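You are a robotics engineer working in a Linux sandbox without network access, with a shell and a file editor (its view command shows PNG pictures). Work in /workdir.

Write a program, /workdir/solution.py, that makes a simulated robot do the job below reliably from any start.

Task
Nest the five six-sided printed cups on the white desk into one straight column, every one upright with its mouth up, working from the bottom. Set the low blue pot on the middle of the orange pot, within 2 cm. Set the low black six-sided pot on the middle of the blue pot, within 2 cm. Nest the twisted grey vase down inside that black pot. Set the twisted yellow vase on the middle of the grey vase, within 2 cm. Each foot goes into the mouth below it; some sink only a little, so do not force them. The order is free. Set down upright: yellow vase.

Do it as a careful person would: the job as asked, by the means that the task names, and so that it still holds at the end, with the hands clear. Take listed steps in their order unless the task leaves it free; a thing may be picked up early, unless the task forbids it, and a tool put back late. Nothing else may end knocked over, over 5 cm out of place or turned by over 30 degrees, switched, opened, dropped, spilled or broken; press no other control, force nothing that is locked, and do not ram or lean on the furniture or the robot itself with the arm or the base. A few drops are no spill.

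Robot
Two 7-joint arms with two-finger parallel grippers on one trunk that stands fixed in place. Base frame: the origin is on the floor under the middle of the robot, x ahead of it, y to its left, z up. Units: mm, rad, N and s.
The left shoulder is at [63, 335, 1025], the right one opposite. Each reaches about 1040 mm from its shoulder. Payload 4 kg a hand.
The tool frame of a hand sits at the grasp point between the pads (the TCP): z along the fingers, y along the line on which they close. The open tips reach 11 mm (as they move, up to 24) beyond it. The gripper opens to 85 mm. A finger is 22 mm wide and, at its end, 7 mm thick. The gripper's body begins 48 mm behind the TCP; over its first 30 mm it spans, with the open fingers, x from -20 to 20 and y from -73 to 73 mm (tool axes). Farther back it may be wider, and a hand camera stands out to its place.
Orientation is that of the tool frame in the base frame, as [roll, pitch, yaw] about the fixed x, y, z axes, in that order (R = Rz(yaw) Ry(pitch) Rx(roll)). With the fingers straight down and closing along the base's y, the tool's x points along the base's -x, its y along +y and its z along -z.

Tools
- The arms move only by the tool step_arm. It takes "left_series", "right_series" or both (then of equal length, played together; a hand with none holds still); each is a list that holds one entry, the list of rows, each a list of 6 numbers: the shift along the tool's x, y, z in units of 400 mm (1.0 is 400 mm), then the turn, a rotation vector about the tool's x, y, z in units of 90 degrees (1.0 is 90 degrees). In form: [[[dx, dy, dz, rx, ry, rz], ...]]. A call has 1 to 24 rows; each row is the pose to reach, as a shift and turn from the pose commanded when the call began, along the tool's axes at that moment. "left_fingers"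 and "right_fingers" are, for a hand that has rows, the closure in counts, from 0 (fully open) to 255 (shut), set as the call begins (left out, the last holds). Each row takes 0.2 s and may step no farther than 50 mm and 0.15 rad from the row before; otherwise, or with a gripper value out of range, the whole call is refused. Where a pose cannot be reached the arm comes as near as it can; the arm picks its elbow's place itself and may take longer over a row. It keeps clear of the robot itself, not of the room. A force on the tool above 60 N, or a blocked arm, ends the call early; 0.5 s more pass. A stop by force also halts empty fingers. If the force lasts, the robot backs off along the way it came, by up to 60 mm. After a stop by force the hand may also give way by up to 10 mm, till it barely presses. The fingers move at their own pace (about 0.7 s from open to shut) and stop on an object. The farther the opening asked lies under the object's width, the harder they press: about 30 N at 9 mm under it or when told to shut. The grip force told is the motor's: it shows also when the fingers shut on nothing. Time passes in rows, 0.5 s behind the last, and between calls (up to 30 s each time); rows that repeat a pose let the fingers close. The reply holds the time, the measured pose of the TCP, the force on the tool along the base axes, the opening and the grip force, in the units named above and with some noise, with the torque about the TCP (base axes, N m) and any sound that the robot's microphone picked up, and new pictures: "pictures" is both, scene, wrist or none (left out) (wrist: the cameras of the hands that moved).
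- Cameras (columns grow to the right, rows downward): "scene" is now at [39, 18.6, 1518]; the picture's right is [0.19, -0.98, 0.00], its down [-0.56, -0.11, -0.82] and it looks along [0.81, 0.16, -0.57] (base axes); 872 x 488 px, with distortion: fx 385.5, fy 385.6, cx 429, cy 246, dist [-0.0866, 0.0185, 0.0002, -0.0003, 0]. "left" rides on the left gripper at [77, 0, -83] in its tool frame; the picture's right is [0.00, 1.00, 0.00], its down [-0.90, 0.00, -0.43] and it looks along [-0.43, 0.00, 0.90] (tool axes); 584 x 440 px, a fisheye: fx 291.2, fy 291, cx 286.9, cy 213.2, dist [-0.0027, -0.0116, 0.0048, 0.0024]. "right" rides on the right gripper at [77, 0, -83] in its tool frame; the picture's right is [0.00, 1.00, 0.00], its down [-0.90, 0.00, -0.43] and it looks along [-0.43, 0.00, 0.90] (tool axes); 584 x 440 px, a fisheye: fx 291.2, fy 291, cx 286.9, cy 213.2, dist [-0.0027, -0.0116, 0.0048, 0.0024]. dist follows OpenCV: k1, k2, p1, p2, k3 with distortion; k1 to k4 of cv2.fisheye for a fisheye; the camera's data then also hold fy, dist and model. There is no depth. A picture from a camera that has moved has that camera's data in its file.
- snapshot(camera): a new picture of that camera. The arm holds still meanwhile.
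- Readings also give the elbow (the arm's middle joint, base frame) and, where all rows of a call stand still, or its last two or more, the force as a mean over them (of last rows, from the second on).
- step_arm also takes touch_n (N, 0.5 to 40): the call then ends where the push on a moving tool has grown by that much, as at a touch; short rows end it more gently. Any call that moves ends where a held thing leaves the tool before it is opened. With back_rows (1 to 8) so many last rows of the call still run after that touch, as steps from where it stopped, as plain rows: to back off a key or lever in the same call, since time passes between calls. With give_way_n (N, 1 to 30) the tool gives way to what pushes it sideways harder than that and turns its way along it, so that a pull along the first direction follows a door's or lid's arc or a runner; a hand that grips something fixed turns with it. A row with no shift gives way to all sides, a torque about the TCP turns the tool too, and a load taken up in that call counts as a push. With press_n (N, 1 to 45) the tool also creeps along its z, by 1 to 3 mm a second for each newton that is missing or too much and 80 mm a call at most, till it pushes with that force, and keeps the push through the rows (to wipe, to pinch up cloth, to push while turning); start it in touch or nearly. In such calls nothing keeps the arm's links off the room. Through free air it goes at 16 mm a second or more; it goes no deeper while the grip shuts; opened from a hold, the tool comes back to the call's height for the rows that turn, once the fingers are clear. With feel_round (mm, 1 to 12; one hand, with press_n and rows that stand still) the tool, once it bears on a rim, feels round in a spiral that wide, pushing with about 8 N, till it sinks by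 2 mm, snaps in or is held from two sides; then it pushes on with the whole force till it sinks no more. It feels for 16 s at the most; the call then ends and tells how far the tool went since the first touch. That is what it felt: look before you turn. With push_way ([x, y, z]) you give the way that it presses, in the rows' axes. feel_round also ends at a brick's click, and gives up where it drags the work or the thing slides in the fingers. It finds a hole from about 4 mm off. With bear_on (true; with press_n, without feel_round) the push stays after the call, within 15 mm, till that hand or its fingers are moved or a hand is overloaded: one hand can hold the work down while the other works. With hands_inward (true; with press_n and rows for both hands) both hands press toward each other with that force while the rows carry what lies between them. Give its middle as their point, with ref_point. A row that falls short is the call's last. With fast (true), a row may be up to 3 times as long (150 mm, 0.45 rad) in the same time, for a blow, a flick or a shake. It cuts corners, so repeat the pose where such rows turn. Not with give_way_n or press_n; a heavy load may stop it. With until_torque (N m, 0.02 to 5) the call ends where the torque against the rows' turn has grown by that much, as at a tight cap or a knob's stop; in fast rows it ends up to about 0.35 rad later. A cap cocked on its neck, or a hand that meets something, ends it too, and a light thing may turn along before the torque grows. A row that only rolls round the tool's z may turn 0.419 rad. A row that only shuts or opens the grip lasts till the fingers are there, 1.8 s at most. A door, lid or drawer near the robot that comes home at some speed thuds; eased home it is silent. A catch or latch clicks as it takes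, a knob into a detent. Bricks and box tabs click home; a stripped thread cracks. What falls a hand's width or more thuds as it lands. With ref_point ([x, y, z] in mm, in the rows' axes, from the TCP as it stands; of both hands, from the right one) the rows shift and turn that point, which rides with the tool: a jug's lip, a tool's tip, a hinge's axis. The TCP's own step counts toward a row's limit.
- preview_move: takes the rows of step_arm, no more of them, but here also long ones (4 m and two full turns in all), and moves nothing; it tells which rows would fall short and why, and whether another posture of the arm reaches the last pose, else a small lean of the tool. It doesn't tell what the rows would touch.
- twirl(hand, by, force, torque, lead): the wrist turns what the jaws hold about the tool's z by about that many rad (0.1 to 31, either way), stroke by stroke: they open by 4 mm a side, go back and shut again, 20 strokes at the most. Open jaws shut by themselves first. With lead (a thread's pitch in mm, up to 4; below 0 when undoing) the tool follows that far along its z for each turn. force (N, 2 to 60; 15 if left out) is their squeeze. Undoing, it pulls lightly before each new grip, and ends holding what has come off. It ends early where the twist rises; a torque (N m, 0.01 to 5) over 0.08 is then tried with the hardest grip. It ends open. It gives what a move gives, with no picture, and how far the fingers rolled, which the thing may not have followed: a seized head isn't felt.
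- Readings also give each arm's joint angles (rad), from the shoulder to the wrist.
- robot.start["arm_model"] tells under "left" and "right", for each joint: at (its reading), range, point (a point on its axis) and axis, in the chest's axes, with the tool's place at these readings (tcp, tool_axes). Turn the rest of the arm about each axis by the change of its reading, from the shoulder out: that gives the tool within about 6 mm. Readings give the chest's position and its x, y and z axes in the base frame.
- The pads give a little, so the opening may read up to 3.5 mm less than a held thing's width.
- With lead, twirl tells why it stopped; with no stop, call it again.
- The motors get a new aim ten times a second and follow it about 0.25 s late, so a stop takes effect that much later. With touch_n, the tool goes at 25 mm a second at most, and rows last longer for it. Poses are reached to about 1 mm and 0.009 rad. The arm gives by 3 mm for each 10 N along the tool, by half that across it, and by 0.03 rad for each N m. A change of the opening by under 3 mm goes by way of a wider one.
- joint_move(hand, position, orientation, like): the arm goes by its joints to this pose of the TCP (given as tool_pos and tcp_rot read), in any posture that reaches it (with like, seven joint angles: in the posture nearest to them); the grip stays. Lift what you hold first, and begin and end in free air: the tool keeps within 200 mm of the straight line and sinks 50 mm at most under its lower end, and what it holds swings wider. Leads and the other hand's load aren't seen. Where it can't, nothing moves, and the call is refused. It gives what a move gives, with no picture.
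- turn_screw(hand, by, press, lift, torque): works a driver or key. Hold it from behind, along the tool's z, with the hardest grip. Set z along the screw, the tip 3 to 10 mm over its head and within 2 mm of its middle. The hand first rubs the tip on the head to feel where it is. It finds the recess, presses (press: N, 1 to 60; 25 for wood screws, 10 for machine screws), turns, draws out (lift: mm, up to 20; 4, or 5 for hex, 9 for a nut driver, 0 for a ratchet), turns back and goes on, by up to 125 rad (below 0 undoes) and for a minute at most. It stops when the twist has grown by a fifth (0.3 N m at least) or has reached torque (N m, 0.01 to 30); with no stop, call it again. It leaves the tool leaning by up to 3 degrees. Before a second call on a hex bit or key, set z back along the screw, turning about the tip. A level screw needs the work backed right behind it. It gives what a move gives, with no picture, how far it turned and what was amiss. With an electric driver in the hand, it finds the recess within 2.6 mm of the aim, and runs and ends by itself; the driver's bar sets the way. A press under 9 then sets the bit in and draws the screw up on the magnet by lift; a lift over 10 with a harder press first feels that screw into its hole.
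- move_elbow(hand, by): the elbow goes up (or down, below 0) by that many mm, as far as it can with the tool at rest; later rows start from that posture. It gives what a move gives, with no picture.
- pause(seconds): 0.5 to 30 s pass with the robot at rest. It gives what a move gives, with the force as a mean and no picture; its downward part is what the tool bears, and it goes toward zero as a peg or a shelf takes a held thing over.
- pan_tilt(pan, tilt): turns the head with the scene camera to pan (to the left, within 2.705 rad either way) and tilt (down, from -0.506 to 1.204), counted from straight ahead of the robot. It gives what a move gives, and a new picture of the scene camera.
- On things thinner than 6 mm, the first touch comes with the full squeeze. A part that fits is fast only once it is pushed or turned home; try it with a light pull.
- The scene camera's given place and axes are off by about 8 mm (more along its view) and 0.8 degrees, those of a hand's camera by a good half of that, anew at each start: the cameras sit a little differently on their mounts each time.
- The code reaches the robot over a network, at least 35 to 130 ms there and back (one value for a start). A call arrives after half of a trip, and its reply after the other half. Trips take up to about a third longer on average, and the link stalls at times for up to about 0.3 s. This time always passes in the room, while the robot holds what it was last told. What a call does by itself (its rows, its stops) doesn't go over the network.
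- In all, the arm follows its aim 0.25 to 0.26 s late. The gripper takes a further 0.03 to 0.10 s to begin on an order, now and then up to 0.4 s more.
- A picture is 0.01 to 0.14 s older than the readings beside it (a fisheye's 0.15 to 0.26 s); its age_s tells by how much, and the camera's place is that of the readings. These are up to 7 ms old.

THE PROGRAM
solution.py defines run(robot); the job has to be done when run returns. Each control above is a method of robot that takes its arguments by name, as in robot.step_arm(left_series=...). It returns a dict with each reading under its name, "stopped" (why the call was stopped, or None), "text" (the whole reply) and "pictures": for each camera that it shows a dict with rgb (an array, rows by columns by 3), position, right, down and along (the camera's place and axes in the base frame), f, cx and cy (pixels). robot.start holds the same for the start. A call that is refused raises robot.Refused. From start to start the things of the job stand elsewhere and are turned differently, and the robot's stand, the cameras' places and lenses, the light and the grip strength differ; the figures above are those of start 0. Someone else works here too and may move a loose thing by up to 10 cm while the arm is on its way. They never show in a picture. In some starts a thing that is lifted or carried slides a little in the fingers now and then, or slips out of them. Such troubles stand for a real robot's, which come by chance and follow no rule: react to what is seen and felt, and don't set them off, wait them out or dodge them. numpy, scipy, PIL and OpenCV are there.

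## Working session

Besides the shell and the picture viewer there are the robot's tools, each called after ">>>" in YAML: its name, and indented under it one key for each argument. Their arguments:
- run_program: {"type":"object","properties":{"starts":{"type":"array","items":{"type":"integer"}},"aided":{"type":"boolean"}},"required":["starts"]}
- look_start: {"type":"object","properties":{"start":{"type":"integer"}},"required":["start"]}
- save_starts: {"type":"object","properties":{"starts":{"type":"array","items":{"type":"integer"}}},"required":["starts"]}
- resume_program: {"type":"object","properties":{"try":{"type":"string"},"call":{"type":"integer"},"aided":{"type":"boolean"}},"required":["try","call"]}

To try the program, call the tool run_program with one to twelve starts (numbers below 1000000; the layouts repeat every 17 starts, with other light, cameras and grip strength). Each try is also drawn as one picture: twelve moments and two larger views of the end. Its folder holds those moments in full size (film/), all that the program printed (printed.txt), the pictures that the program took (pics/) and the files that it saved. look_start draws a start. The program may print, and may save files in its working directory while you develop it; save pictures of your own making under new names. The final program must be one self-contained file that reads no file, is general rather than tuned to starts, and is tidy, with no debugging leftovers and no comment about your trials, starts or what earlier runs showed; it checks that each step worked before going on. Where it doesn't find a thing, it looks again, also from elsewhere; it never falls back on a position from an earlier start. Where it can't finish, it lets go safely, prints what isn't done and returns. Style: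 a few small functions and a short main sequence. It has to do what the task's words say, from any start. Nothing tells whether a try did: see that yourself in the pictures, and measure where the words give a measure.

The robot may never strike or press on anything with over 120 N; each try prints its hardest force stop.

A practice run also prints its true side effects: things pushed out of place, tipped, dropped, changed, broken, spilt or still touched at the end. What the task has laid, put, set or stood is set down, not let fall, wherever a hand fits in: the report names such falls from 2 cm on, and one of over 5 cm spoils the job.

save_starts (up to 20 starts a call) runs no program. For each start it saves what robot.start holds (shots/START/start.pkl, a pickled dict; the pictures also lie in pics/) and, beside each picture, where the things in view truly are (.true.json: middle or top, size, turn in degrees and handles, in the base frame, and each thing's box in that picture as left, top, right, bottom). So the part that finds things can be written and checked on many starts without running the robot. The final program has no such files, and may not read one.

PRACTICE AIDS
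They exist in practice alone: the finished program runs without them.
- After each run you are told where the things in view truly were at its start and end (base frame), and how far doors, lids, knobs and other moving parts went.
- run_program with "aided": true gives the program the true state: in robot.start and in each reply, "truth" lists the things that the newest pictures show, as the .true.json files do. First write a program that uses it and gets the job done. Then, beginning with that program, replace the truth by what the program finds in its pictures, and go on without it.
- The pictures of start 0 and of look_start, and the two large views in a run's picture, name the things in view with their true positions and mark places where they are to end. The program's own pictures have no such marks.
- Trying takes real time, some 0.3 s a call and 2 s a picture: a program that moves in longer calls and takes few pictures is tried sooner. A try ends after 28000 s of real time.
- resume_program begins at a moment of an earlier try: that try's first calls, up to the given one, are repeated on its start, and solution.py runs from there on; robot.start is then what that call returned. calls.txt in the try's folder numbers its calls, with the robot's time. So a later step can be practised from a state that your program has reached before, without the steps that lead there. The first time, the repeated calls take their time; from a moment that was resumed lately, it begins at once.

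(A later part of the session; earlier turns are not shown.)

View /workdir/pics/a.png

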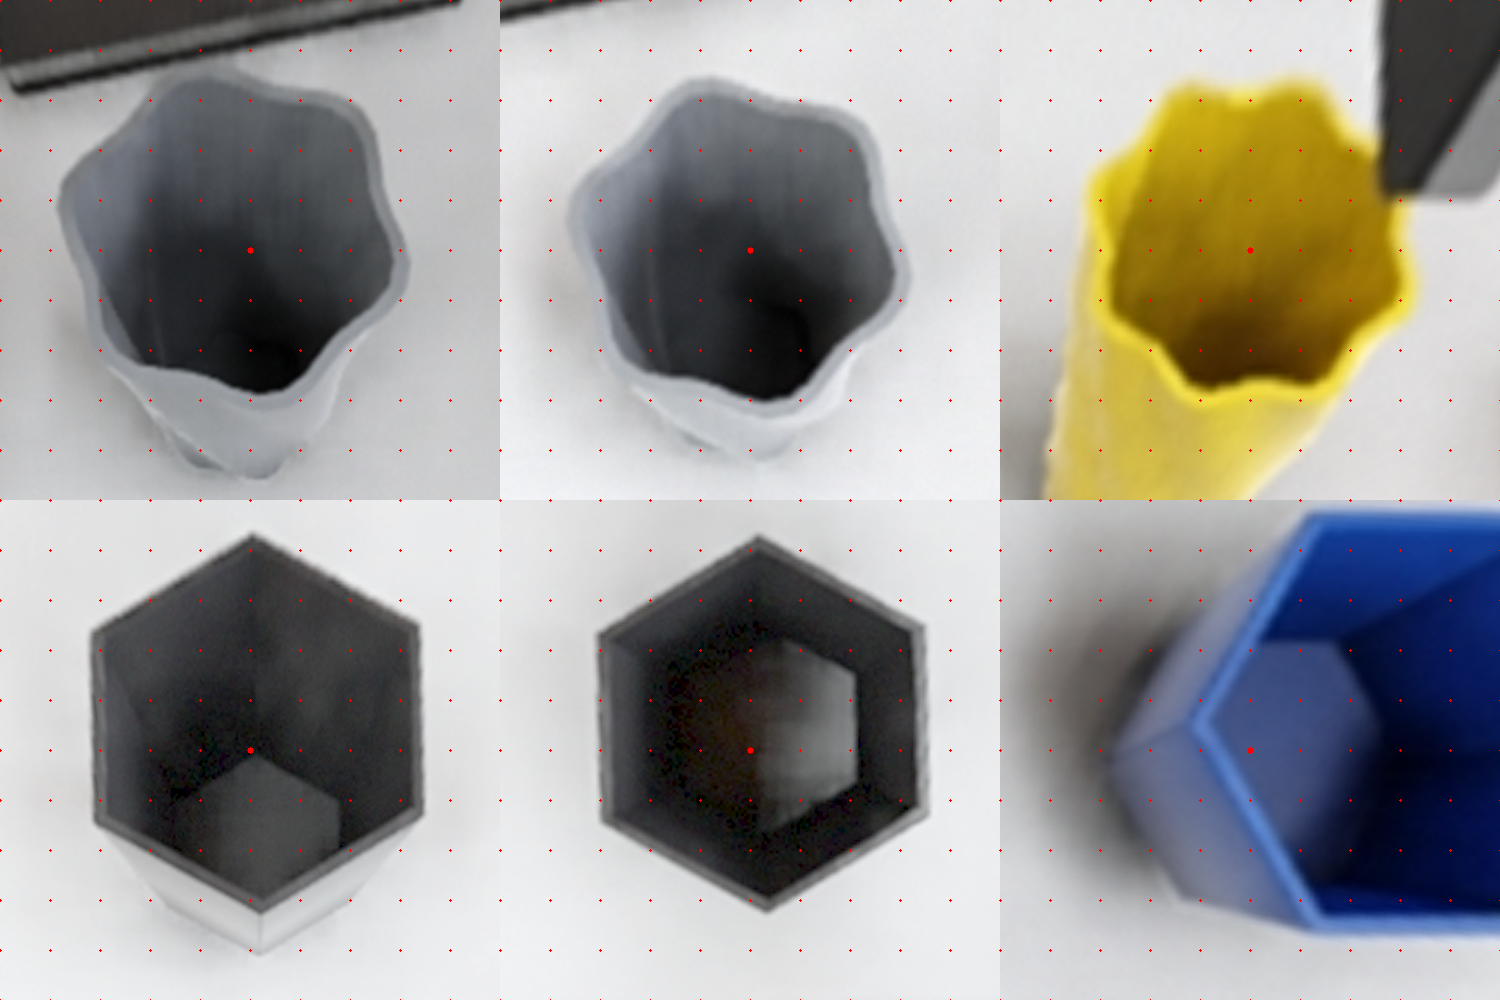

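```bash
cd /workdir; cat > dev/a1.py <<'EOF'
import numpy as np, cv2, pickle
from scipy.spatial.transform import Rotation as Rot
UP = np.array([0, 0, 1.0])
SH = {'left': np.array([63, 335, 1025.]), 'right': np.array([63, -335, 1025.])}
LOG = []
def frame(h, lean):
    f = np.array([np.cos(h), np.sin(h), 0])
    z = np.sin(lean) * f - np.cos(lean) * UP
    x = np.cos(lean) * f + np.sin(lean) * UP
    return np.stack([x, np.cross(z, x), z], 1)
class Arm:
    def __init__(s, robot, side):
        s.robot, s.side = robot, side
        s.read(robot.start)
    def read(s, r):
        s.last = r
        s.p = np.array(r[s.side + '_tool_pos'], float)
        s.R = Rot.from_euler('xyz', r[s.side + '_tcp_rot']).as_matrix()
        s.opening = r[s.side + '_opening']
        return r
    def go(s, p, R=None, step=45.0, fingers=None, pictures=None, hold=0, tag='', **kw):
        R = s.R if R is None else R
        p = np.array(p, float)
        while True:
            d = s.R.T @ (p - s.p)
            w = Rot.from_matrix(s.R.T @ R).as_rotvec()
            n = max(1, int(np.ceil(max(np.linalg.norm(d) / step, np.linalg.norm(w) / 0.14))))
            m = min(n, 24 - hold)
            rows = [list(d * (i / n) / 400) + list(w * (i / n) / (np.pi / 2)) for i in range(1, m + 1)]
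            a = dict(kw)
            if m == n:
                rows += [rows[-1]] * hold
                if pictures: a['pictures'] = pictures
            if fingers is not None: a[s.side + '_fingers'] = fingers
            a[s.side + '_series'] = [rows]
            r = s.read(s.robot.step_arm(**a))
            if r['stopped'] or m == n:
                S = s.side
                print(tag, S, 't', r['t'], 'at', s.p, 'err', np.round(s.p - p, 1), 'stop', r['stopped'], 'open', s.opening, r[S + '_grip_force'], 'F', r[S + '_force'], 'q', np.round(r[S + '_joint angles'], 2))
                if r['pictures']:
                    LOG.append(dict(tag=tag, side=S, p=s.p, R=s.R, opening=s.opening, pictures=r['pictures'], truth=r.get('truth')))
                return r
def reach(side, p, h, lean):
    return np.linalg.norm(p - 309.5 * frame(h, lean)[:, 2] - SH[side])
def run(robot):
    arms = {k: Arm(robot, k) for k in SH}
    names = ['blue', 'orange', 'black', 'grey', 'yellow']
    def truth(r):
        T = r['truth']
        return T
    park = {}
    for k, a in arms.items():
        sg = 1 if k == 'left' else -1
        a.go([420, sg * 330, 1150], frame(np.pi + sg * 1.7, 0), tag='turn')
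        park[k] = (np.array([480, sg * 480, 1100.]), frame(0, 0.6))
        r = a.go(*park[k], tag='park', hold=1, pictures='wrist')
    r = robot.pan_tilt(pan=0, tilt=0.8)
    LOG.append(dict(tag='survey', pictures=r['pictures'], truth=r['truth']))
    T = r['truth']; print(T)
    cups = {n: dict(c=np.array(t['centre'][:2] + [t['foot_top_z'][1]]), yaw=np.radians(t['yaw']), H=t['size'][2]) for n, t in zip(names, T)}
    top = cups['orange']
    for n in ['blue', 'black', 'grey', 'yellow']:
        c = cups[n]
        dest = top['c'] + UP * (c['H'] + 15)
        best = None
        for side in SH:
            for lean in np.radians([35, 45, 55, 62]):
                def heads(cup, p, hexa):
                    rad = np.arctan2(*(p - SH[side])[1::-1])
                    return rad + ((cup['yaw'] - rad + np.pi / 6) % (np.pi / 3) - np.pi / 6 if hexa else 0)
                hexa = n in ('blue', 'black')
                h0, h1 = heads(c, c['c'], hexa), heads(top, dest, hexa)
                worst = max(reach(side, c['c'] + UP * 80, h0, lean), reach(side, dest, h1, lean))
                cost = max(worst - 690, 0) + lean * 10 + worst * 0.001
                if best is None or cost < best[0]: best = (cost, side, lean, h0, h1, worst)
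        _, side, lean, h0, h1, worst = best
        print('==', n, side, np.degrees([lean, h0, h1]), worst)
        a = arms[side]
        for o in arms.values():
            if o is not a and np.linalg.norm(o.p - park[o.side][0]) > 20: o.go(*park[o.side], tag='park')
        R0, R1 = frame(h0, lean), frame(h1, lean)
        f0, f1 = frame(h0, 0)[:, 0], frame(h1, 0)[:, 0]
        a.go([*(c['c'] - 60 * f0)[:2], 1030], R0, tag=n + '_far', hold=1, pictures='wrist', fingers=0)
        a.go(c['c'] + UP * 50, R0, tag=n + '_pre', hold=1, pictures='wrist')
        g = c['c'] + UP * (3 if hexa else -3)
        a.go(g, R0, step=15, tag=n + '_at', hold=1, pictures='wrist')
        a.go(g, R0, fingers=255, hold=4, tag=n + '_shut', pictures='wrist')
        zc = max(dest[2], 790 + 121 + c['H'] if n != 'yellow' else 0)
        r = a.go([*g[:2], zc], R0, step=20, hold=1, tag=n + '_lift', pictures='wrist')
        r = a.go([*(dest - 110 * f1)[:2], zc], R1, step=20, hold=1, tag=n + '_near', pictures='wrist')
        print(r['truth'])
        r = a.go(dest, R1, step=20, hold=1, tag=n + '_over', pictures='wrist')
        r = a.go(dest - UP * 85, R1, step=4, touch_n=2.5, tag=n + '_down', pictures='wrist')
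        print(r['text'][:400]); print(r['truth'])
        r = a.go(a.p, a.R, fingers=0, hold=3, tag=n + '_open', pictures='wrist')
        r = a.go(a.p + UP * 60, R1, step=15, hold=1, tag=n + '_after', pictures='both')
        print(r['truth'])
        t = min(r['truth'], key=lambda t: -t['foot_top_z'][1] + 3 * np.hypot(*(np.array(t['centre'][:2]) - top['c'][:2])))
        top = dict(c=np.array(t['centre'][:2] + [t['foot_top_z'][1]]), yaw=np.radians(t['yaw']))
        a.go([*(a.p - 80 * f1)[:2], 1060], R1, tag='away')
    for o in arms.values(): o.go(*park[o.side], tag='park', pictures='both')
    pickle.dump(LOG, open('log.pkl', 'wb'))
EOF
cp dev/a1.py solution.py
```

```text
(no output)
```

>>> run_program:
  starts: [0]
  aided: true

```text
start 0: the program crashed; ended at 53 s after 26 calls; force stops 0; side effects: g printed pot tipped; g printed pot tipped; picture: runs/003_start0/film.png
truly, at the start (base frame, mm): printed pot middle [650.0, 21.0, 817.0], turned 30.0 degrees; printed pot middle [794.0, -74.0, 817.0], turned -33.0 degrees; printed pot middle [674.0, -270.0, 817.0], turned 1.0 degrees; printed vase middle [735.0, 294.0, 829.0], turned 18.0 degrees; printed vase middle [783.0, 83.0, 843.0], turned 21.0 degrees
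truly, at the end (base frame, mm): 
ked; the commanded pose now lies on the row's line, as far along as the tool got open 75.5 29.4 F [0.2, 0.5, 0.5] q [ 0.18  0.84 -0.36  1.08  0.45  0.67 -0.29]
t: 49.6
left_tool_pos: [479.7, 480.3, 1101.8]
left_tcp_rot: [-3.138, -0.599, 0.0]
left_force: [-0.3, 0.5, 0.6]
left_wrist_torque: [-0.02, 0.01, 0.0]
left_opening: 85.3
left_grip_force: 0.0
left_joint angles: [-0.079, -0.052, 0.45, 1.902, -0.375, 0.792, 0.73]
left_elbow: [40.5, 334.3, 1444.6]
right_tool_pos: [795.2, -72.3, 961.6]
right_tcp_rot: [3.136, -0.611, 0.33]
right_force: [0.2, 0.5, 0.5]
rig
[{'name': 'printed pot', 'centre': [794.0, -71.0, 866.0], 'size': [76.0, 76.0, 55.0], 'yaw': 17.0, 'tilt': 16, 'foot_top_z': [827.0, 906.0]}, {'name': 'printed pot', 'centre': [794.0, -74.0, 817.0], 'size': [76.0, 76.0, 55.0], 'yaw': -33.0, 'tilt': 0, 'foot_top_z': [790.0, 845.0]}, {'name': 'printed pot', 'centre': [794.0, -73.0, 930.0], 'size': [76.0, 76.0, 55.0], 'yaw': 18.0, 'tilt': 2, 'foot_top_z': [901.0, 959.0]}, {'name': 'printed vase', 'centre': [735.0, 294.0, 829.0], 'size': [64.0, 64.0, 78.0], 'yaw': 18.0, 'tilt': 0, 'foot_top_z': [790.0, 868.0]}, {'name': 'printed vase', 'centre': [783.0, 83.0, 843.0], 'size': [64.0, 64.0, 106.0], 'yaw': 21.0, 'tilt': 0, 'foot_top_z': [790.0, 896.0]}, {'name': 'safety goggles', 'centre': [1020.0, 20.0, 827.0], 'size': [164.0, 159.0, 76.0], 'yaw': -70.0, 'tilt': 1, 'foot_top_z': [789.0, 866.0]}, {'name': 'keyboard', 'centre': [880.0, -380.0, 803.0], 'size': [440.0, 135.0, 26.0], 'yaw': -87.0, 'tilt': 0, 'foot_top_z': [790.0, 816.0]}, {'name': 'mug', 'centre': [1180.0, -20.0, 837.0], 'size': [116.0, 78.0, 95.0], 'yaw': -50.0, 'tilt': 0, 'foot_top_z': [790.0, 885.0], 'handles': [[1214.0, -61.0, 845.0]]}]
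black_open right t 51.2 at [795.3 -72.4 961.7] err [ 0.1 -0.1  0.1] stop None open 85.2 0.0 F [0.3, 0.2, 0.6] q [ 0.18  0.84 -0.36  1.08  0.45  0.67 -0.29]
black_after right t 53.0 at [ 795.2  -73.2 1022.3] err [-0.1 -0.8  0.6] stop None open 85.2 0.1 F [-0.5, 0.0, -0.5] q [ 0.16  0.8  -0.4   0.96  0.41  0.82 -0.22]
[]
Traceback (most recent call last):
  File "solution.py", line 98, in run
    t = min(r['truth'], key=lambda t: -t['foot_top_z'][1] + 3 * np.hypot(*(np.array(t['centre'][:2]) - top['c'][:2])))
ValueError: min() iterable argument is empty
```

```bash
cd /workdir; grep -v "^\[{" runs/003_start0/printed.txt | cut -c1-330 | grep -v "^left_\|^right_" | head -50; grep "^\[{" runs/003_start0/printed.txt | cut -c1-420
```

```text
turn left t 3.2 at [ 419.8  330.5 1149.7] err [-0.2  0.5 -0.3] stop None open 85.3 0.1 F [0.2, 0.6, -1.0] q [ 0.2   0.11  0.24  1.41 -0.03  1.62  1.48]
park left t 6.4 at [ 479.8  480.5 1101.7] err [-0.2  0.5  1.7] stop None open 85.3 0.1 F [0.1, 0.8, -0.7] q [-0.08 -0.05  0.45  1.9  -0.38  0.79  0.73]
turn right t 9.6 at [ 419.3 -329.6 1150.6] err [-0.7  0.4  0.6] stop None open 85.2 0.1 F [-0.4, -0.7, -0.1] q [-0.31  0.12 -0.36  1.4   0.04  1.62  1.4 ]
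park right t 12.5 at [ 480.4 -480.3 1099.8] err [ 0.4 -0.3 -0.2] stop None open 85.2 0.1 F [-0.2, 0.7, 0.1] q [-0.61 -0.03 -0.06  1.89 -0.43  0.81  0.78]
== blue right [35. 30. 27.] 617.4765749717027
blue_far right t 16.7 at [ 599.9   -8.6 1029.9] err [ 1.9  0.4 -0.1] stop None open 85.2 0.0 F [-0.6, -0.3, 0.7] q [ 0.28  0.44 -0.39  1.58  0.38  0.57 -0.32]
blue_pre right t 18.3 at [648.8  21.4 894.8] err [-1.2  0.4 -0.2] stop None open 85.2 0.1 F [-0.2, -0.1, 0.2] q [ 0.42  0.7  -0.2   1.58  0.49  0.28 -0.44]
blue_at right t 19.9 at [650.4  20.7 847.6] err [ 0.4 -0.3 -0.4] stop None open 85.2 0.1 F [0.6, 0.4, -0.1] q [ 0.46  0.77 -0.13  1.6   0.5   0.18 -0.47]
blue_shut right t 21.5 at [650.2  20.5 848.1] err [ 0.2 -0.5  0.1] stop None open 75.9 29.9 F [0.3, -0.2, 0.6] q [ 0.46  0.77 -0.13  1.61  0.51  0.17 -0.47]
blue_lift right t 23.5 at [650.4  21.9 966.2] err [0.4 0.9 0.2] stop None open 75.9 28.9 F [0.1, 0.6, -0.1] q [ 0.36  0.62 -0.3   1.48  0.43  0.48 -0.35]
blue_near right t 25.9 at [ 695.7 -123.5  966.7] err [-0.3  0.4  0.7] stop None open 75.3 27.9 F [-0.3, -0.4, 0.3] q [-0.04  0.62 -0.48  1.53  0.37  0.46 -0.09]
blue_over right t 28.0 at [793.6 -73.2 914.6] err [-0.4  0.8 -0.4] stop None open 75.3 28.0 F [0.1, -0.3, -0.8] q [ 0.11  0.9  -0.41  1.14  0.4   0.56 -0.08]
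blue_down right t 29.9 at [793.9 -74.3 900.9] err [-0.1 -0.3 70.9] stop stopped in row 6 (right hand): the force on the tool changed by as much as was asked; the commanded pose now lies on the row's line, as far along as the tool got open 75.3 28.0 F [0.1, 0.1, 0.9] q [ 0.11  0.91 -0.4   1.16  0.4   0.52 -0.08]
t: 29.9
right
blue_open right t 31.5 at [793.8 -74.3 900.9] err [-0.1  0.   0. ] stop None open 85.3 0.0 F [0.0, 0.2, 1.3] q [ 0.1   0.91 -0.41  1.16  0.4   0.52 -0.08]
blue_after right t 33.0 at [793.4 -74.4 961.1] err [-0.4 -0.1  0.2] stop None open 85.3 0.1 F [0.2, 0.0, -0.6] q [ 0.1   0.85 -0.44  1.08  0.37  0.67 -0.05]
away right t 34.2 at [ 722.3 -111.8 1059.3] err [ 0.2 -1.1 -0.7] stop None open 85.3 0.1 F [-0.3, -1.0, -0.6] q [-0.02  0.6  -0.52  1.25  0.28  0.75 -0.  ]
== black right [35.  1. 19.] 633.6308870548983
black_far right t 36.1 at [ 614.6 -270.  1030.9] err [0.6 1.  0.9] stop None open 85.3 0.0 F [-0.3, -0.5, -0.8] q [-0.05  0.27 -0.26  1.8   0.33  0.51 -0.4 ]
black_pre right t 37.7 at [ 672.9 -269.5  894. ] err [-1.1  0.5 -1. ] stop None open 85.3 0.0 F [-0.1, 0.8, -0.5] q [ 0.12  0.57 -0.01  1.83  0.49  0.16 -0.58]
black_at right t 39.3 at [ 674.5 -270.   849.3] err [0.5 0.  1.3] stop None open 85.3 0.1 F [-0.6, 0.6, 0.1] q [ 0.17  0.66  0.07  1.86  0.49  0.02 -0.59]
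black_shut right t 40.9 at [ 674.7 -269.7  849.5] err [0.7 0.3 1.5] stop None open 75.5 29.4 F [-0.2, -0.5, 3.5] q [ 0.19  0.66  0.09  1.86  0.48  0.01 -0.6 ]
black_lift right t 43.3 at [ 673.6 -269.4  975. ] err [-0.4  0.6 -2. ] stop None open 75.5 29.6 F [-0.4, 0.6, -0.4] q [-0.03  0.46 -0.23  1.72  0.48  0.4  -0.52]
black_near right t 45.9 at [ 688.5 -107.5  978. ] err [-1.5  0.3  1. ] stop None open 75.5 29.7 F [0.0, -0.4, -0.7] q [ 0.1   0.57 -0.38  1.53  0.46  0.49 -0.37]
black_over right t 47.9 at [794.5 -72.9 976.3] err [ 0.5 -0.9 -0.7] stop None open 75.5 30.1 F [-0.8, 0.6, -1.4] q [ 0.17  0.83 -0.37  1.06  0.45  0.71 -0.28]
black_down right t 49.6 at [795.2 -72.3 961.6] err [ 1.2 -0.3 69.6] stop stopped in row 6 (right hand): the force on the tool changed by as much as was asked; the commanded pose now lies on the row's line, as far along as the tool got open 75.5 29.4 F [0.2, 0.5, 0.5] q [ 0.18  0.84 -0.36  1.08  0.45  0.67 -0.29]
t: 49.6
rig
black_open right t 51.2 at [795.3 -72.4 961.7] err [ 0.1 -0.1  0.1] stop None open 85.2 0.0 F [0.3, 0.2, 0.6] q [ 0.18  0.84 -0.36  1.08  0.45  0.67 -0.29]
black_after right t 53.0 at [ 795.2  -73.2 1022.3] err [-0.1 -0.8  0.6] stop None open 85.2 0.1 F [-0.5, 0.0, -0.5] q [ 0.16  0.8  -0.4   0.96  0.41  0.82 -0.22]
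[]
Traceback (most recent call last):
  File "solution.py", line 98, in run
    t = min(r['truth'], key=lambda t: -t['foot_top_z'][1] + 3 * np.hypot(*(np.array(t['centre'][:2]) - top['c'][:2])))
ValueError: min() iterable argument is empty
[{'name': 'printed pot', 'centre': [650.0, 21.0, 817.0], 'size': [76.0, 76.0, 55.0], 'yaw': 30.0, 'tilt': 0, 'foot_top_z': [790.0, 845.0]}, {'name': 'printed pot', 'centre': [794.0, -74.0, 817.0], 'size': [76.0, 76.0, 55.0], 'yaw': -33.0, 'tilt': 0, 'foot_top_z': [790.0, 845.0]}, {'name': 'printed pot', 'centre': [674.0, -270.0, 817.0], 'size': [76.0, 76.0, 55.0], 'yaw': 1.0, 'tilt': 0, 'foot_top_z': [790.0, 845.0]},
[{'name': 'printed pot', 'centre': [695.0, -126.0, 938.0], 'size': [76.0, 76.0, 55.0], 'yaw': 22.0, 'tilt': 4, 'foot_top_z': [906.0, 969.0]}, {'name': 'printed pot', 'centre': [794.0, -74.0, 817.0], 'size': [76.0, 76.0, 55.0], 'yaw': -33.0, 'tilt': 0, 'foot_top_z': [790.0, 845.0]}, {'name': 'printed pot', 'centre': [674.0, -270.0, 817.0], 'size': [76.0, 76.0, 55.0], 'yaw': 1.0, 'tilt': 0, 'foot_top_z': [790.0, 845.0]
[{'name': 'printed pot', 'centre': [793.0, -77.0, 872.0], 'size': [76.0, 76.0, 55.0], 'yaw': 22.0, 'tilt': 4, 'foot_top_z': [842.0, 902.0]}, {'name': 'printed pot', 'centre': [794.0, -75.0, 818.0], 'size': [76.0, 76.0, 55.0], 'yaw': -33.0, 'tilt': 1, 'foot_top_z': [790.0, 846.0]}, {'name': 'printed pot', 'centre': [674.0, -270.0, 817.0], 'size': [76.0, 76.0, 55.0], 'yaw': 1.0, 'tilt': 0, 'foot_top_z': [790.0, 845.0]}
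[{'name': 'printed pot', 'centre': [794.0, -72.0, 867.0], 'size': [76.0, 76.0, 55.0], 'yaw': 19.0, 'tilt': 16, 'foot_top_z': [827.0, 907.0]}, {'name': 'printed pot', 'centre': [794.0, -74.0, 817.0], 'size': [76.0, 76.0, 55.0], 'yaw': -33.0, 'tilt': 0, 'foot_top_z': [790.0, 845.0]}, {'name': 'printed pot', 'centre': [674.0, -270.0, 817.0], 'size': [76.0, 76.0, 55.0], 'yaw': 1.0, 'tilt': 0, 'foot_top_z': [790.0, 845.0]
[{'name': 'printed pot', 'centre': [794.0, -72.0, 867.0], 'size': [76.0, 76.0, 55.0], 'yaw': 19.0, 'tilt': 16, 'foot_top_z': [827.0, 907.0]}, {'name': 'printed pot', 'centre': [794.0, -74.0, 817.0], 'size': [76.0, 76.0, 55.0], 'yaw': -33.0, 'tilt': 0, 'foot_top_z': [790.0, 845.0]}, {'name': 'printed pot', 'centre': [688.0, -108.0, 946.0], 'size': [76.0, 76.0, 55.0], 'yaw': 19.0, 'tilt': 0, 'foot_top_z': [918.0, 974.0
[{'name': 'printed pot', 'centre': [794.0, -71.0, 866.0], 'size': [76.0, 76.0, 55.0], 'yaw': 17.0, 'tilt': 16, 'foot_top_z': [827.0, 906.0]}, {'name': 'printed pot', 'centre': [794.0, -74.0, 817.0], 'size': [76.0, 76.0, 55.0], 'yaw': -33.0, 'tilt': 0, 'foot_top_z': [790.0, 845.0]}, {'name': 'printed pot', 'centre': [794.0, -73.0, 930.0], 'size': [76.0, 76.0, 55.0], 'yaw': 18.0, 'tilt': 2, 'foot_top_z': [901.0, 959.0]
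```

View /workdir/runs/003_start0/film.png

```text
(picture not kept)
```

```bash
cd /workdir; ls runs/003_start0/pics/*.png | xargs -n1 basename | tr '\n' ' '; cat > dev/mont.py <<'EOF'
import sys
from PIL import Image
def mont(files, out, cols=3, scale=1.0):
    ims=[Image.open(f) if isinstance(f,str) else Image.fromarray(f) for f in files]
    ims=[i.resize((int(i.width*scale),int(i.height*scale)),Image.LANCZOS) for i in ims]
    w=max(i.width for i in ims); h=max(i.height for i in ims)
    W=Image.new('RGB',(w*cols,h*((len(ims)+cols-1)//cols)))
    for k,i in enumerate(ims): W.paste(i,((k%cols)*w,(k//cols)*h))
    W.save(out)
if __name__=='__main__':
    mont(sys.argv[3:],'/workdir/pics/a.png',int(sys.argv[1]),float(sys.argv[2]))
EOF
cd runs/003_start0/pics; python3 ../../../dev/mont.py 3 0.9 $(ls *right.png | sed -n '5,6p;8,10p;15p')
```

```text
000_left.png 000_right.png 000_scene.png 002_left.png 005_right.png 007_scene.png 008_right.png 009_right.png 010_right.png 012_right.png 013_right.png 014_right.png 016_right.png 017_right.png 018_right.png 020_right.png 020_scene.png 022_right.png 023_right.png 024_right.png 026_right.png 027_right.png 028_right.png 030_right.png 031_right.png 032_right.png 034_right.png 034_scene.png 
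```

View /workdir/pics/a.png

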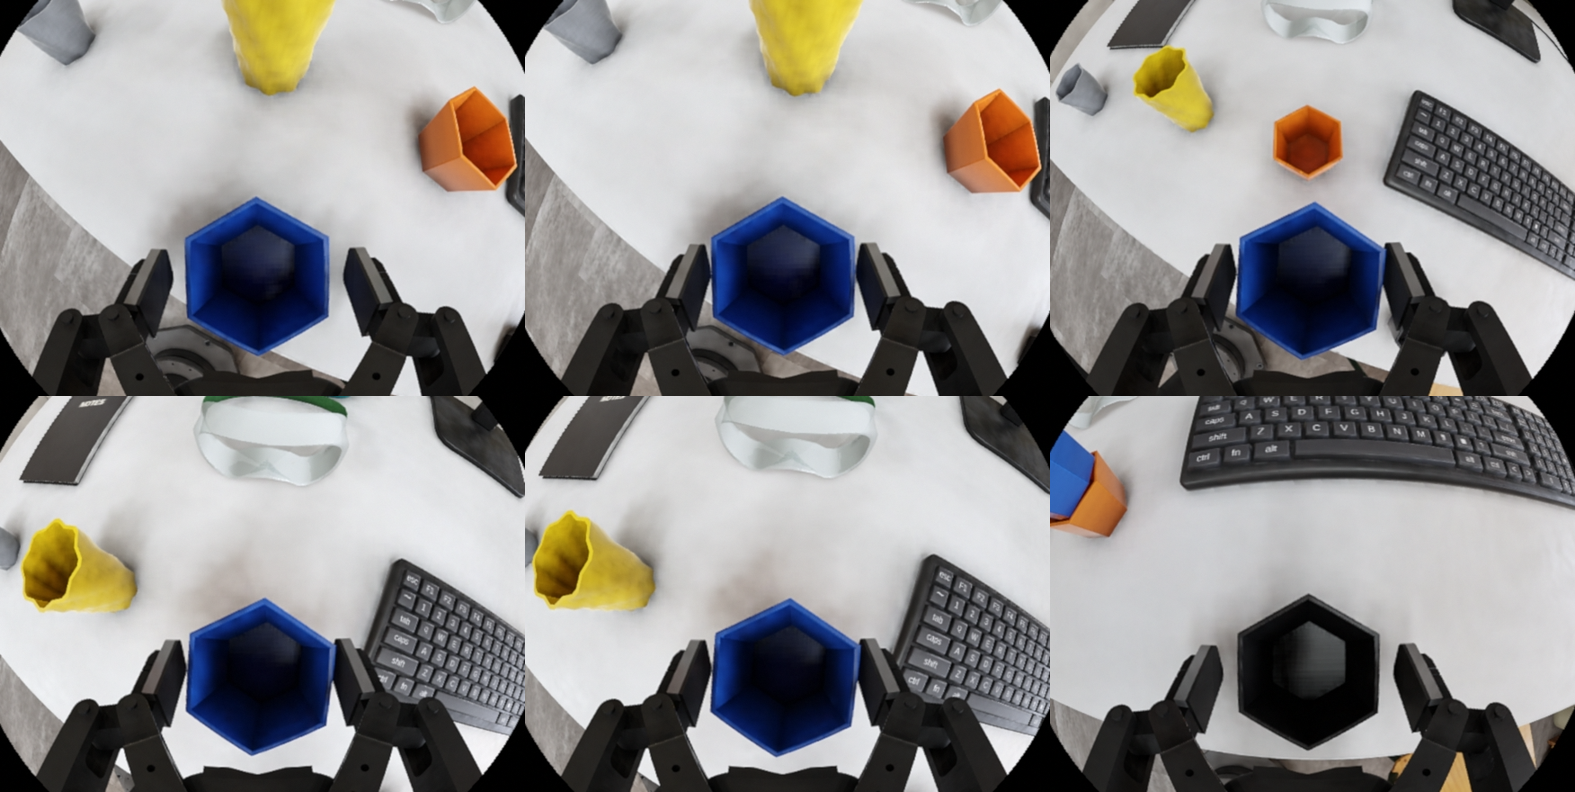

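```bash
cd /workdir; python3 - <<'EOF'
s=open('dev/a1.py').read()
i=s.index('def run(robot):')
head=s[:i]
open('dev/ahead.py','w').write(head)
body='''
def short(r):
    return ' | '.join(f"{t['centre']} y{t['yaw']} t{t['tilt']} {t['foot_top_z']}" for t in r['truth'] if 'printed' in t['name'])
def nearest(r, p, H):
    T = [t for t in r['truth'] if 'printed' in t['name'] and t['size'][2] == H]
    t = min(T, key=lambda t: np.linalg.norm(np.array(t['centre']) + UP * H / 2 - p))
    return dict(c=np.array(t['centre']) + UP * H / 2, yaw=np.radians(t['yaw']), H=H, tilt=t['tilt'])
def run(robot):
    try: main(robot)
    finally: pickle.dump(LOG, open('log.pkl', 'wb'))
def main(robot):
    arms = {k: Arm(robot, k) for k in SH}
    names = ['blue', 'orange', 'black', 'grey', 'yellow']
    park = {}
    for k, a in arms.items():
        sg = 1 if k == 'left' else -1
        a.go([420, sg * 330, 1150], frame(np.pi + sg * 1.7, 0), tag='turn')
        park[k] = (np.array([480, sg * 480, 1100.]), frame(0, 0.6))
        r = a.go(*park[k], tag='park', hold=1, pictures='wrist')
    r = robot.pan_tilt(pan=0, tilt=0.8)
    LOG.append(dict(tag='survey', pictures=r['pictures'], truth=r['truth']))
    T = r['truth']; print(short(r))
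    cups = {n: dict(c=np.array(t['centre'][:2] + [t['foot_top_z'][1]]), yaw=np.radians(t['yaw']), H=t['size'][2]) for n, t in zip(names, T)}
    top = cups['orange']
    for n in ['blue', 'black', 'grey', 'yellow']:
        c = cups[n]
        dest = top['c'] + UP * (c['H'] + 15)
        best = None
        for side in SH:
            for lean in np.radians([25, 35, 45, 55, 62]):
                h0 = np.arctan2(*(c['c'] - SH[side])[1::-1])
                h1 = np.arctan2(*(dest - SH[side])[1::-1])
                if n in ('blue', 'black'):
                    e = (top['yaw'] - c['yaw'] - (h1 - h0) + np.pi / 6) % (np.pi / 3) - np.pi / 6
                    h0, h1 = h0 - e / 2, h1 + e / 2
                worst = max(reach(side, c['c'] + UP * 80, h0, lean), reach(side, dest, h1, lean))
                cost = max(worst - 690, 0) + lean * 10 + worst * 0.001
                if best is None or cost < best[0]: best = (cost, side, lean, h0, h1, worst)
        _, side, lean, h0, h1, worst = best
        print('==', n, side, np.degrees([lean, h0, h1]), worst)
        a = arms[side]
        for o in arms.values():
            if o is not a and np.linalg.norm(o.p - park[o.side][0]) > 20: o.go(*park[o.side], tag='park')
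        R0, R1 = frame(h0, lean), frame(h1, lean)
        f0, f1 = frame(h0, 0)[:, 0], frame(h1, 0)[:, 0]
        r = a.go([*(c['c'] - 60 * f0)[:2], 1030], R0, tag=n + '_far', hold=1, pictures='wrist', fingers=0); print(short(r))
        c = nearest(r, c['c'], c['H'])
        r = a.go(c['c'] + UP * 50, R0, tag=n + '_pre', hold=1, pictures='wrist'); print(short(r))
        c = nearest(r, c['c'], c['H'])
        r = a.go(c['c'] + UP * 30, R0, tag=n + '_pre2', hold=1)
        g = c['c'] + UP * (0 if c['H'] < 60 else -3)
        r = a.go(g, R0, step=15, tag=n + '_at', hold=1, pictures='wrist'); print(short(r))
        r = a.go(g, R0, fingers=255, hold=4, tag=n + '_shut', pictures='wrist'); print(short(r))
        zc = max(dest[2], 790 + 121 + c['H'] if n != 'yellow' else 0)
        r = a.go([*g[:2], zc], R0, step=20, hold=1, tag=n + '_lift', pictures='wrist'); print(short(r))
        r = a.go([*(dest - 110 * f1)[:2], zc], R1, step=20, hold=1, tag=n + '_near', pictures='wrist'); print(short(r))
        if a.opening < 30:
            print('LOST'); a.go(a.p, a.R, hold=5, pictures='both', tag='lost'); return
        top = nearest(r, top['c'], top['H'])
        dest = top['c'] + UP * (c['H'] + 10)
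        for k in range(2):
            held = nearest(r, a.p, c['H'])
            r = a.go(a.p + dest - held['c'], R1, step=20, hold=1, tag=n + '_over', pictures='wrist'); print(short(r))
        r = a.go(a.p - UP * 80, R1, step=4, touch_n=2.5, tag=n + '_down', pictures='wrist'); print(short(r))
        r = a.go(a.p, a.R, fingers=0, hold=3, tag=n + '_open', pictures='wrist'); print(short(r))
        top = nearest(r, a.p, c['H'])
        r = a.go(a.p + UP * 60, R1, step=15, hold=1, tag=n + '_after', pictures='wrist'); print(short(r))
        top = nearest(r, top['c'], c['H'])
        a.go([*(a.p - 80 * f1)[:2], 1060], R1, tag='away')
    for o in arms.values(): o.go(*park[o.side], tag='park', pictures='both')
'''
open('dev/a2.py','w').write(body)
EOF
cat dev/ahead.py dev/a2.py > solution.py
```

```text
(no output)
```

>>> run_program:
  starts: [0,3]
  aided: true

```text
start 0: the program ran to its end; ended at 123 s after 61 calls; force stops 0; side effects: none; picture: runs/004_start0/film.png
truly, at the start (base frame, mm): printed pot middle [650.0, 21.0, 817.0], turned 30.0 degrees; printed pot middle [794.0, -74.0, 817.0], turned -33.0 degrees; printed pot middle [674.0, -270.0, 817.0], turned 1.0 degrees; printed vase middle [735.0, 294.0, 829.0], turned 18.0 degrees; printed vase middle [783.0, 83.0, 843.0], turned 21.0 degrees
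truly, at the end (base frame, mm): printed pot middle [793.0, -76.0, 862.0], turned 45.0 degrees; printed pot middle [793.0, -77.0, 817.0], turned -30.0 degrees; printed pot middle [794.0, -76.0, 911.0], turned 37.0 degrees; printed vase middle [794.0, -76.0, 926.0], turned -6.0 degrees; printed vase middle [794.0, -76.0, 997.0], turned 9.0 degrees
.5   0.83  0.46  0.99 -0.2 ]
[794.0, -76.0, 862.0] y44.0 t1 [833.0, 891.0] | [793.0, -77.0, 817.0] y-31.0 t0 [790.0, 845.0] | [794.0, -76.0, 911.0] y36.0 t0 [884.0, 939.0] | [794.0, -76.0, 926.0] y-8.0 t0 [887.0, 965.0] | [794.0, -75.0, 1029.0] y9.0 t0 [976.0, 1082.0]
yellow_over right t 111.5 at [ 793.9  -76.7 1078. ] err [ 0.3 -0.3 -0.6] stop None open 62.3 29.5 F [-0.1, 0.4, -0.9] q [ 0.15  0.79 -0.5   0.82  0.46  1.   -0.2 ]
[794.0, -76.0, 862.0] y44.0 t1 [833.0, 891.0] | [793.0, -77.0, 817.0] y-31.0 t0 [790.0, 845.0] | [794.0, -76.0, 911.0] y36.0 t0 [884.0, 939.0] | [794.0, -76.0, 926.0] y-8.0 t0 [887.0, 965.0] | [794.0, -76.0, 1028.0] y9.0 t0 [974.0, 1081.0]
yellow_down right t 114.2 at [ 793.5  -76.2 1048.2] err [-0.4  0.5 50.2] stop stopped in row 10 (right hand): the force on the tool changed by as much as was asked; the commanded pose now lies on the row's line, as far along as the tool got open 62.3 29.6 F [-0.9, 0.0, -0.7] q [ 0.13  0.8  -0.52  0.9   0.5   0.92 -0.24]
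[793.0, -76.0, 862.0] y45.0 t1 [833.0, 890.0] | [793.0, -77.0, 817.0] y-30.0 t0 [790.0, 845.0] | [794.0, -76.0, 911.0] y37.0 t1 [883.0, 939.0] | [794.0, -76.0, 926.0] y-6.0 t1 [886.0, 965.0] | [794.0, -76.0, 998.0] y9.0 t0 [944.0, 1051.0]
yellow_open right t 115.9 at [ 793.5  -76.1 1049.2] err [0.  0.1 1. ] stop None open 85.3 0.1 F [-0.8, 0.2, 0.7] q [ 0.13  0.8  -0.52  0.92  0.5   0.9  -0.24]
[793.0, -76.0, 862.0] y45.0 t1 [833.0, 890.0] | [793.0, -77.0, 817.0] y-30.0 t0 [790.0, 845.0] | [794.0, -76.0, 911.0] y37.0 t1 [883.0, 939.0] | [794.0, -76.0, 926.0] y-6.0 t1 [886.0, 966.0] | [794.0, -76.0, 997.0] y9.0 t0 [944.0, 1050.0]
yellow_after right t 117.7 at [ 793.6  -76.3 1108.5] err [ 0.1 -0.2 -0.7] stop None open 85.3 0.1 F [-0.1, -0.1, 0.1] q [ 0.15  0.8  -0.53  0.71  0.47  1.1  -0.16]
[793.0, -76.0, 862.0] y45.0 t1 [833.0, 890.0] | [793.0, -77.0, 817.0] y-30.0 t0 [790.0, 845.0] | [794.0, -76.0, 911.0] y37.0 t1 [883.0, 939.0] | [794.0, -76.0, 926.0] y-6.0 t1 [886.0, 966.0] | [794.0, -76.0, 997.0] y9.0 t0 [944.0, 1050.0]
away right t 118.9 at [ 718.5 -103.2 1060.7] err [ 0.3 -0.2  0.7] stop None open 85.3 0.1 F [-1.1, -0.1, 0.3] q [ 0.04  0.58 -0.52  1.27  0.46  0.76 -0.3 ]
park left t 120.4 at [ 479.4  480.7 1099.8] err [-0.6  0.7 -0.2] stop None open 85.5 0.1 F [-0.9, 0.9, -0.3] q [ 0.11 -0.06  0.63  1.91 -0.36  0.78  0.73]
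park right t 123.2 at [ 479.5 -479.  1102.3] err [-0.5  1.   2.3] stop None open 85.3 0.1 F [0.2, 0.4, 0.6] q [-1.07 -0.03 -0.5   1.87 -0.44  0.82  0.79]

start 3: the program ran to its end; ended at 54 s after 27 calls; force stops 0; side effects: none; picture: runs/004_start3/film.png
truly, at the start (base frame, mm): printed pot middle [599.0, 346.0, 817.0], turned -62.0 degrees; printed pot middle [586.0, 5.0, 817.0], turned 20.0 degrees; printed pot middle [682.0, -278.0, 817.0], turned 144.0 degrees; printed vase middle [616.0, 213.0, 829.0], turned 32.0 degrees; printed vase middle [714.0, 59.0, 843.0], turned -102.0 degrees
truly, at the end (base frame, mm): printed pot middle [586.0, 5.0, 869.0], turned -104.0 degrees; printed pot middle [586.0, 5.0, 817.0], turned 19.0 degrees; printed pot middle [678.0, -210.0, 817.0], turned -84.0 degrees; printed vase middle [616.0, 213.0, 829.0], turned 32.0 degrees; printed vase middle [714.0, 59.0, 843.0], turned -102.0 degrees; keyboard middle [830.0, -330.0, 803.0], turned -87.0 degrees; safety goggles middle [970.0, 70.0, 827.0], turned -70.0 degrees
829.0] y32.0 t0 [790.0, 868.0] | [714.0, 59.0, 843.0] y-102.0 t0 [790.0, 896.0]
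black_pre right t 44.0 at [ 681.4 -278.6  895.4] err [-0.6 -0.6  0.9] stop None open 85.4 0.0 F [-0.1, -0.4, -0.6] q [ 0.29  0.63  0.25  1.61 -0.09  0.5  -0.17]
[586.0, 5.0, 869.0] y-104.0 t1 [841.0, 897.0] | [586.0, 5.0, 817.0] y19.0 t0 [790.0, 845.0] | [682.0, -278.0, 817.0] y144.0 t0 [790.0, 845.0] | [616.0, 213.0, 829.0] y32.0 t0 [790.0, 868.0] | [714.0, 59.0, 843.0] y-102.0 t0 [790.0, 896.0]
black_pre2 right t 45.0 at [ 682.4 -278.6  874.7] err [ 0.4 -0.6  0.2] stop None open 85.4 0.0 F [0.0, -0.8, 0.3] q [ 0.28  0.66  0.24  1.62 -0.1   0.44 -0.16]
black_at right t 46.3 at [ 682.  -276.9  844.8] err [0.  1.1 0.3] stop None open 85.4 0.1 F [-0.7, -0.5, -1.0] q [ 0.29  0.71  0.23  1.65 -0.11  0.37 -0.18]
[586.0, 5.0, 869.0] y-104.0 t1 [841.0, 897.0] | [586.0, 5.0, 817.0] y19.0 t0 [790.0, 845.0] | [682.0, -278.0, 817.0] y144.0 t0 [790.0, 845.0] | [616.0, 213.0, 829.0] y32.0 t0 [790.0, 868.0] | [714.0, 59.0, 843.0] y-102.0 t0 [790.0, 896.0]
black_shut right t 47.9 at [ 683.  -278.3  845.2] err [ 1.  -0.3  0.7] stop None open 75.7 42.4 F [-0.1, 0.3, 0.7] q [ 0.27  0.71  0.22  1.65 -0.11  0.37 -0.16]
[586.0, 5.0, 869.0] y-104.0 t1 [841.0, 897.0] | [586.0, 5.0, 817.0] y19.0 t0 [790.0, 845.0] | [683.0, -278.0, 817.0] y145.0 t0 [790.0, 845.0] | [616.0, 213.0, 829.0] y32.0 t0 [790.0, 868.0] | [714.0, 59.0, 843.0] y-102.0 t0 [790.0, 896.0]
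black_lift right t 50.1 at [ 682.2 -277.3  966. ] err [ 0.2  0.7 -0.5] stop None open 75.7 42.3 F [0.2, 1.0, -0.5] q [ 0.3   0.54  0.26  1.5  -0.07  0.68 -0.18]
[586.0, 5.0, 869.0] y-104.0 t1 [841.0, 897.0] | [586.0, 5.0, 817.0] y19.0 t0 [790.0, 845.0] | [683.0, -277.0, 938.0] y145.0 t0 [911.0, 966.0] | [616.0, 213.0, 829.0] y32.0 t0 [790.0, 868.0] | [714.0, 59.0, 843.0] y-102.0 t0 [790.0, 896.0]
black_near right t 52.5 at [ 584.2 -162.4  965.4] err [ 75.8 -89.4  -1.1] stop stopped in row 10 (right hand): the held thing left the tool; the commanded pose is now the measured one open 0.0 32.7 F [-0.2, 0.4, -0.5] q [ 0.28  0.38  0.    1.76 -0.08  0.58  0.17]
[586.0, 5.0, 869.0] y-104.0 t1 [841.0, 897.0] | [586.0, 5.0, 817.0] y19.0 t0 [790.0, 845.0] | [678.0, -210.0, 817.0] y-84.0 t0 [790.0, 845.0] | [616.0, 213.0, 829.0] y32.0 t0 [790.0, 868.0] | [714.0, 59.0, 843.0] y-102.0 t0 [790.0, 896.0]
LOST
lost right t 54.3 at [ 584.6 -163.7  965.3] err [ 0.4 -1.3 -0.1] stop None open 0.0 33.2 F [-0.1, -0.4, -0.8] q [ 0.28  0.38  0.    1.76 -0.08  0.58  0.17]
```

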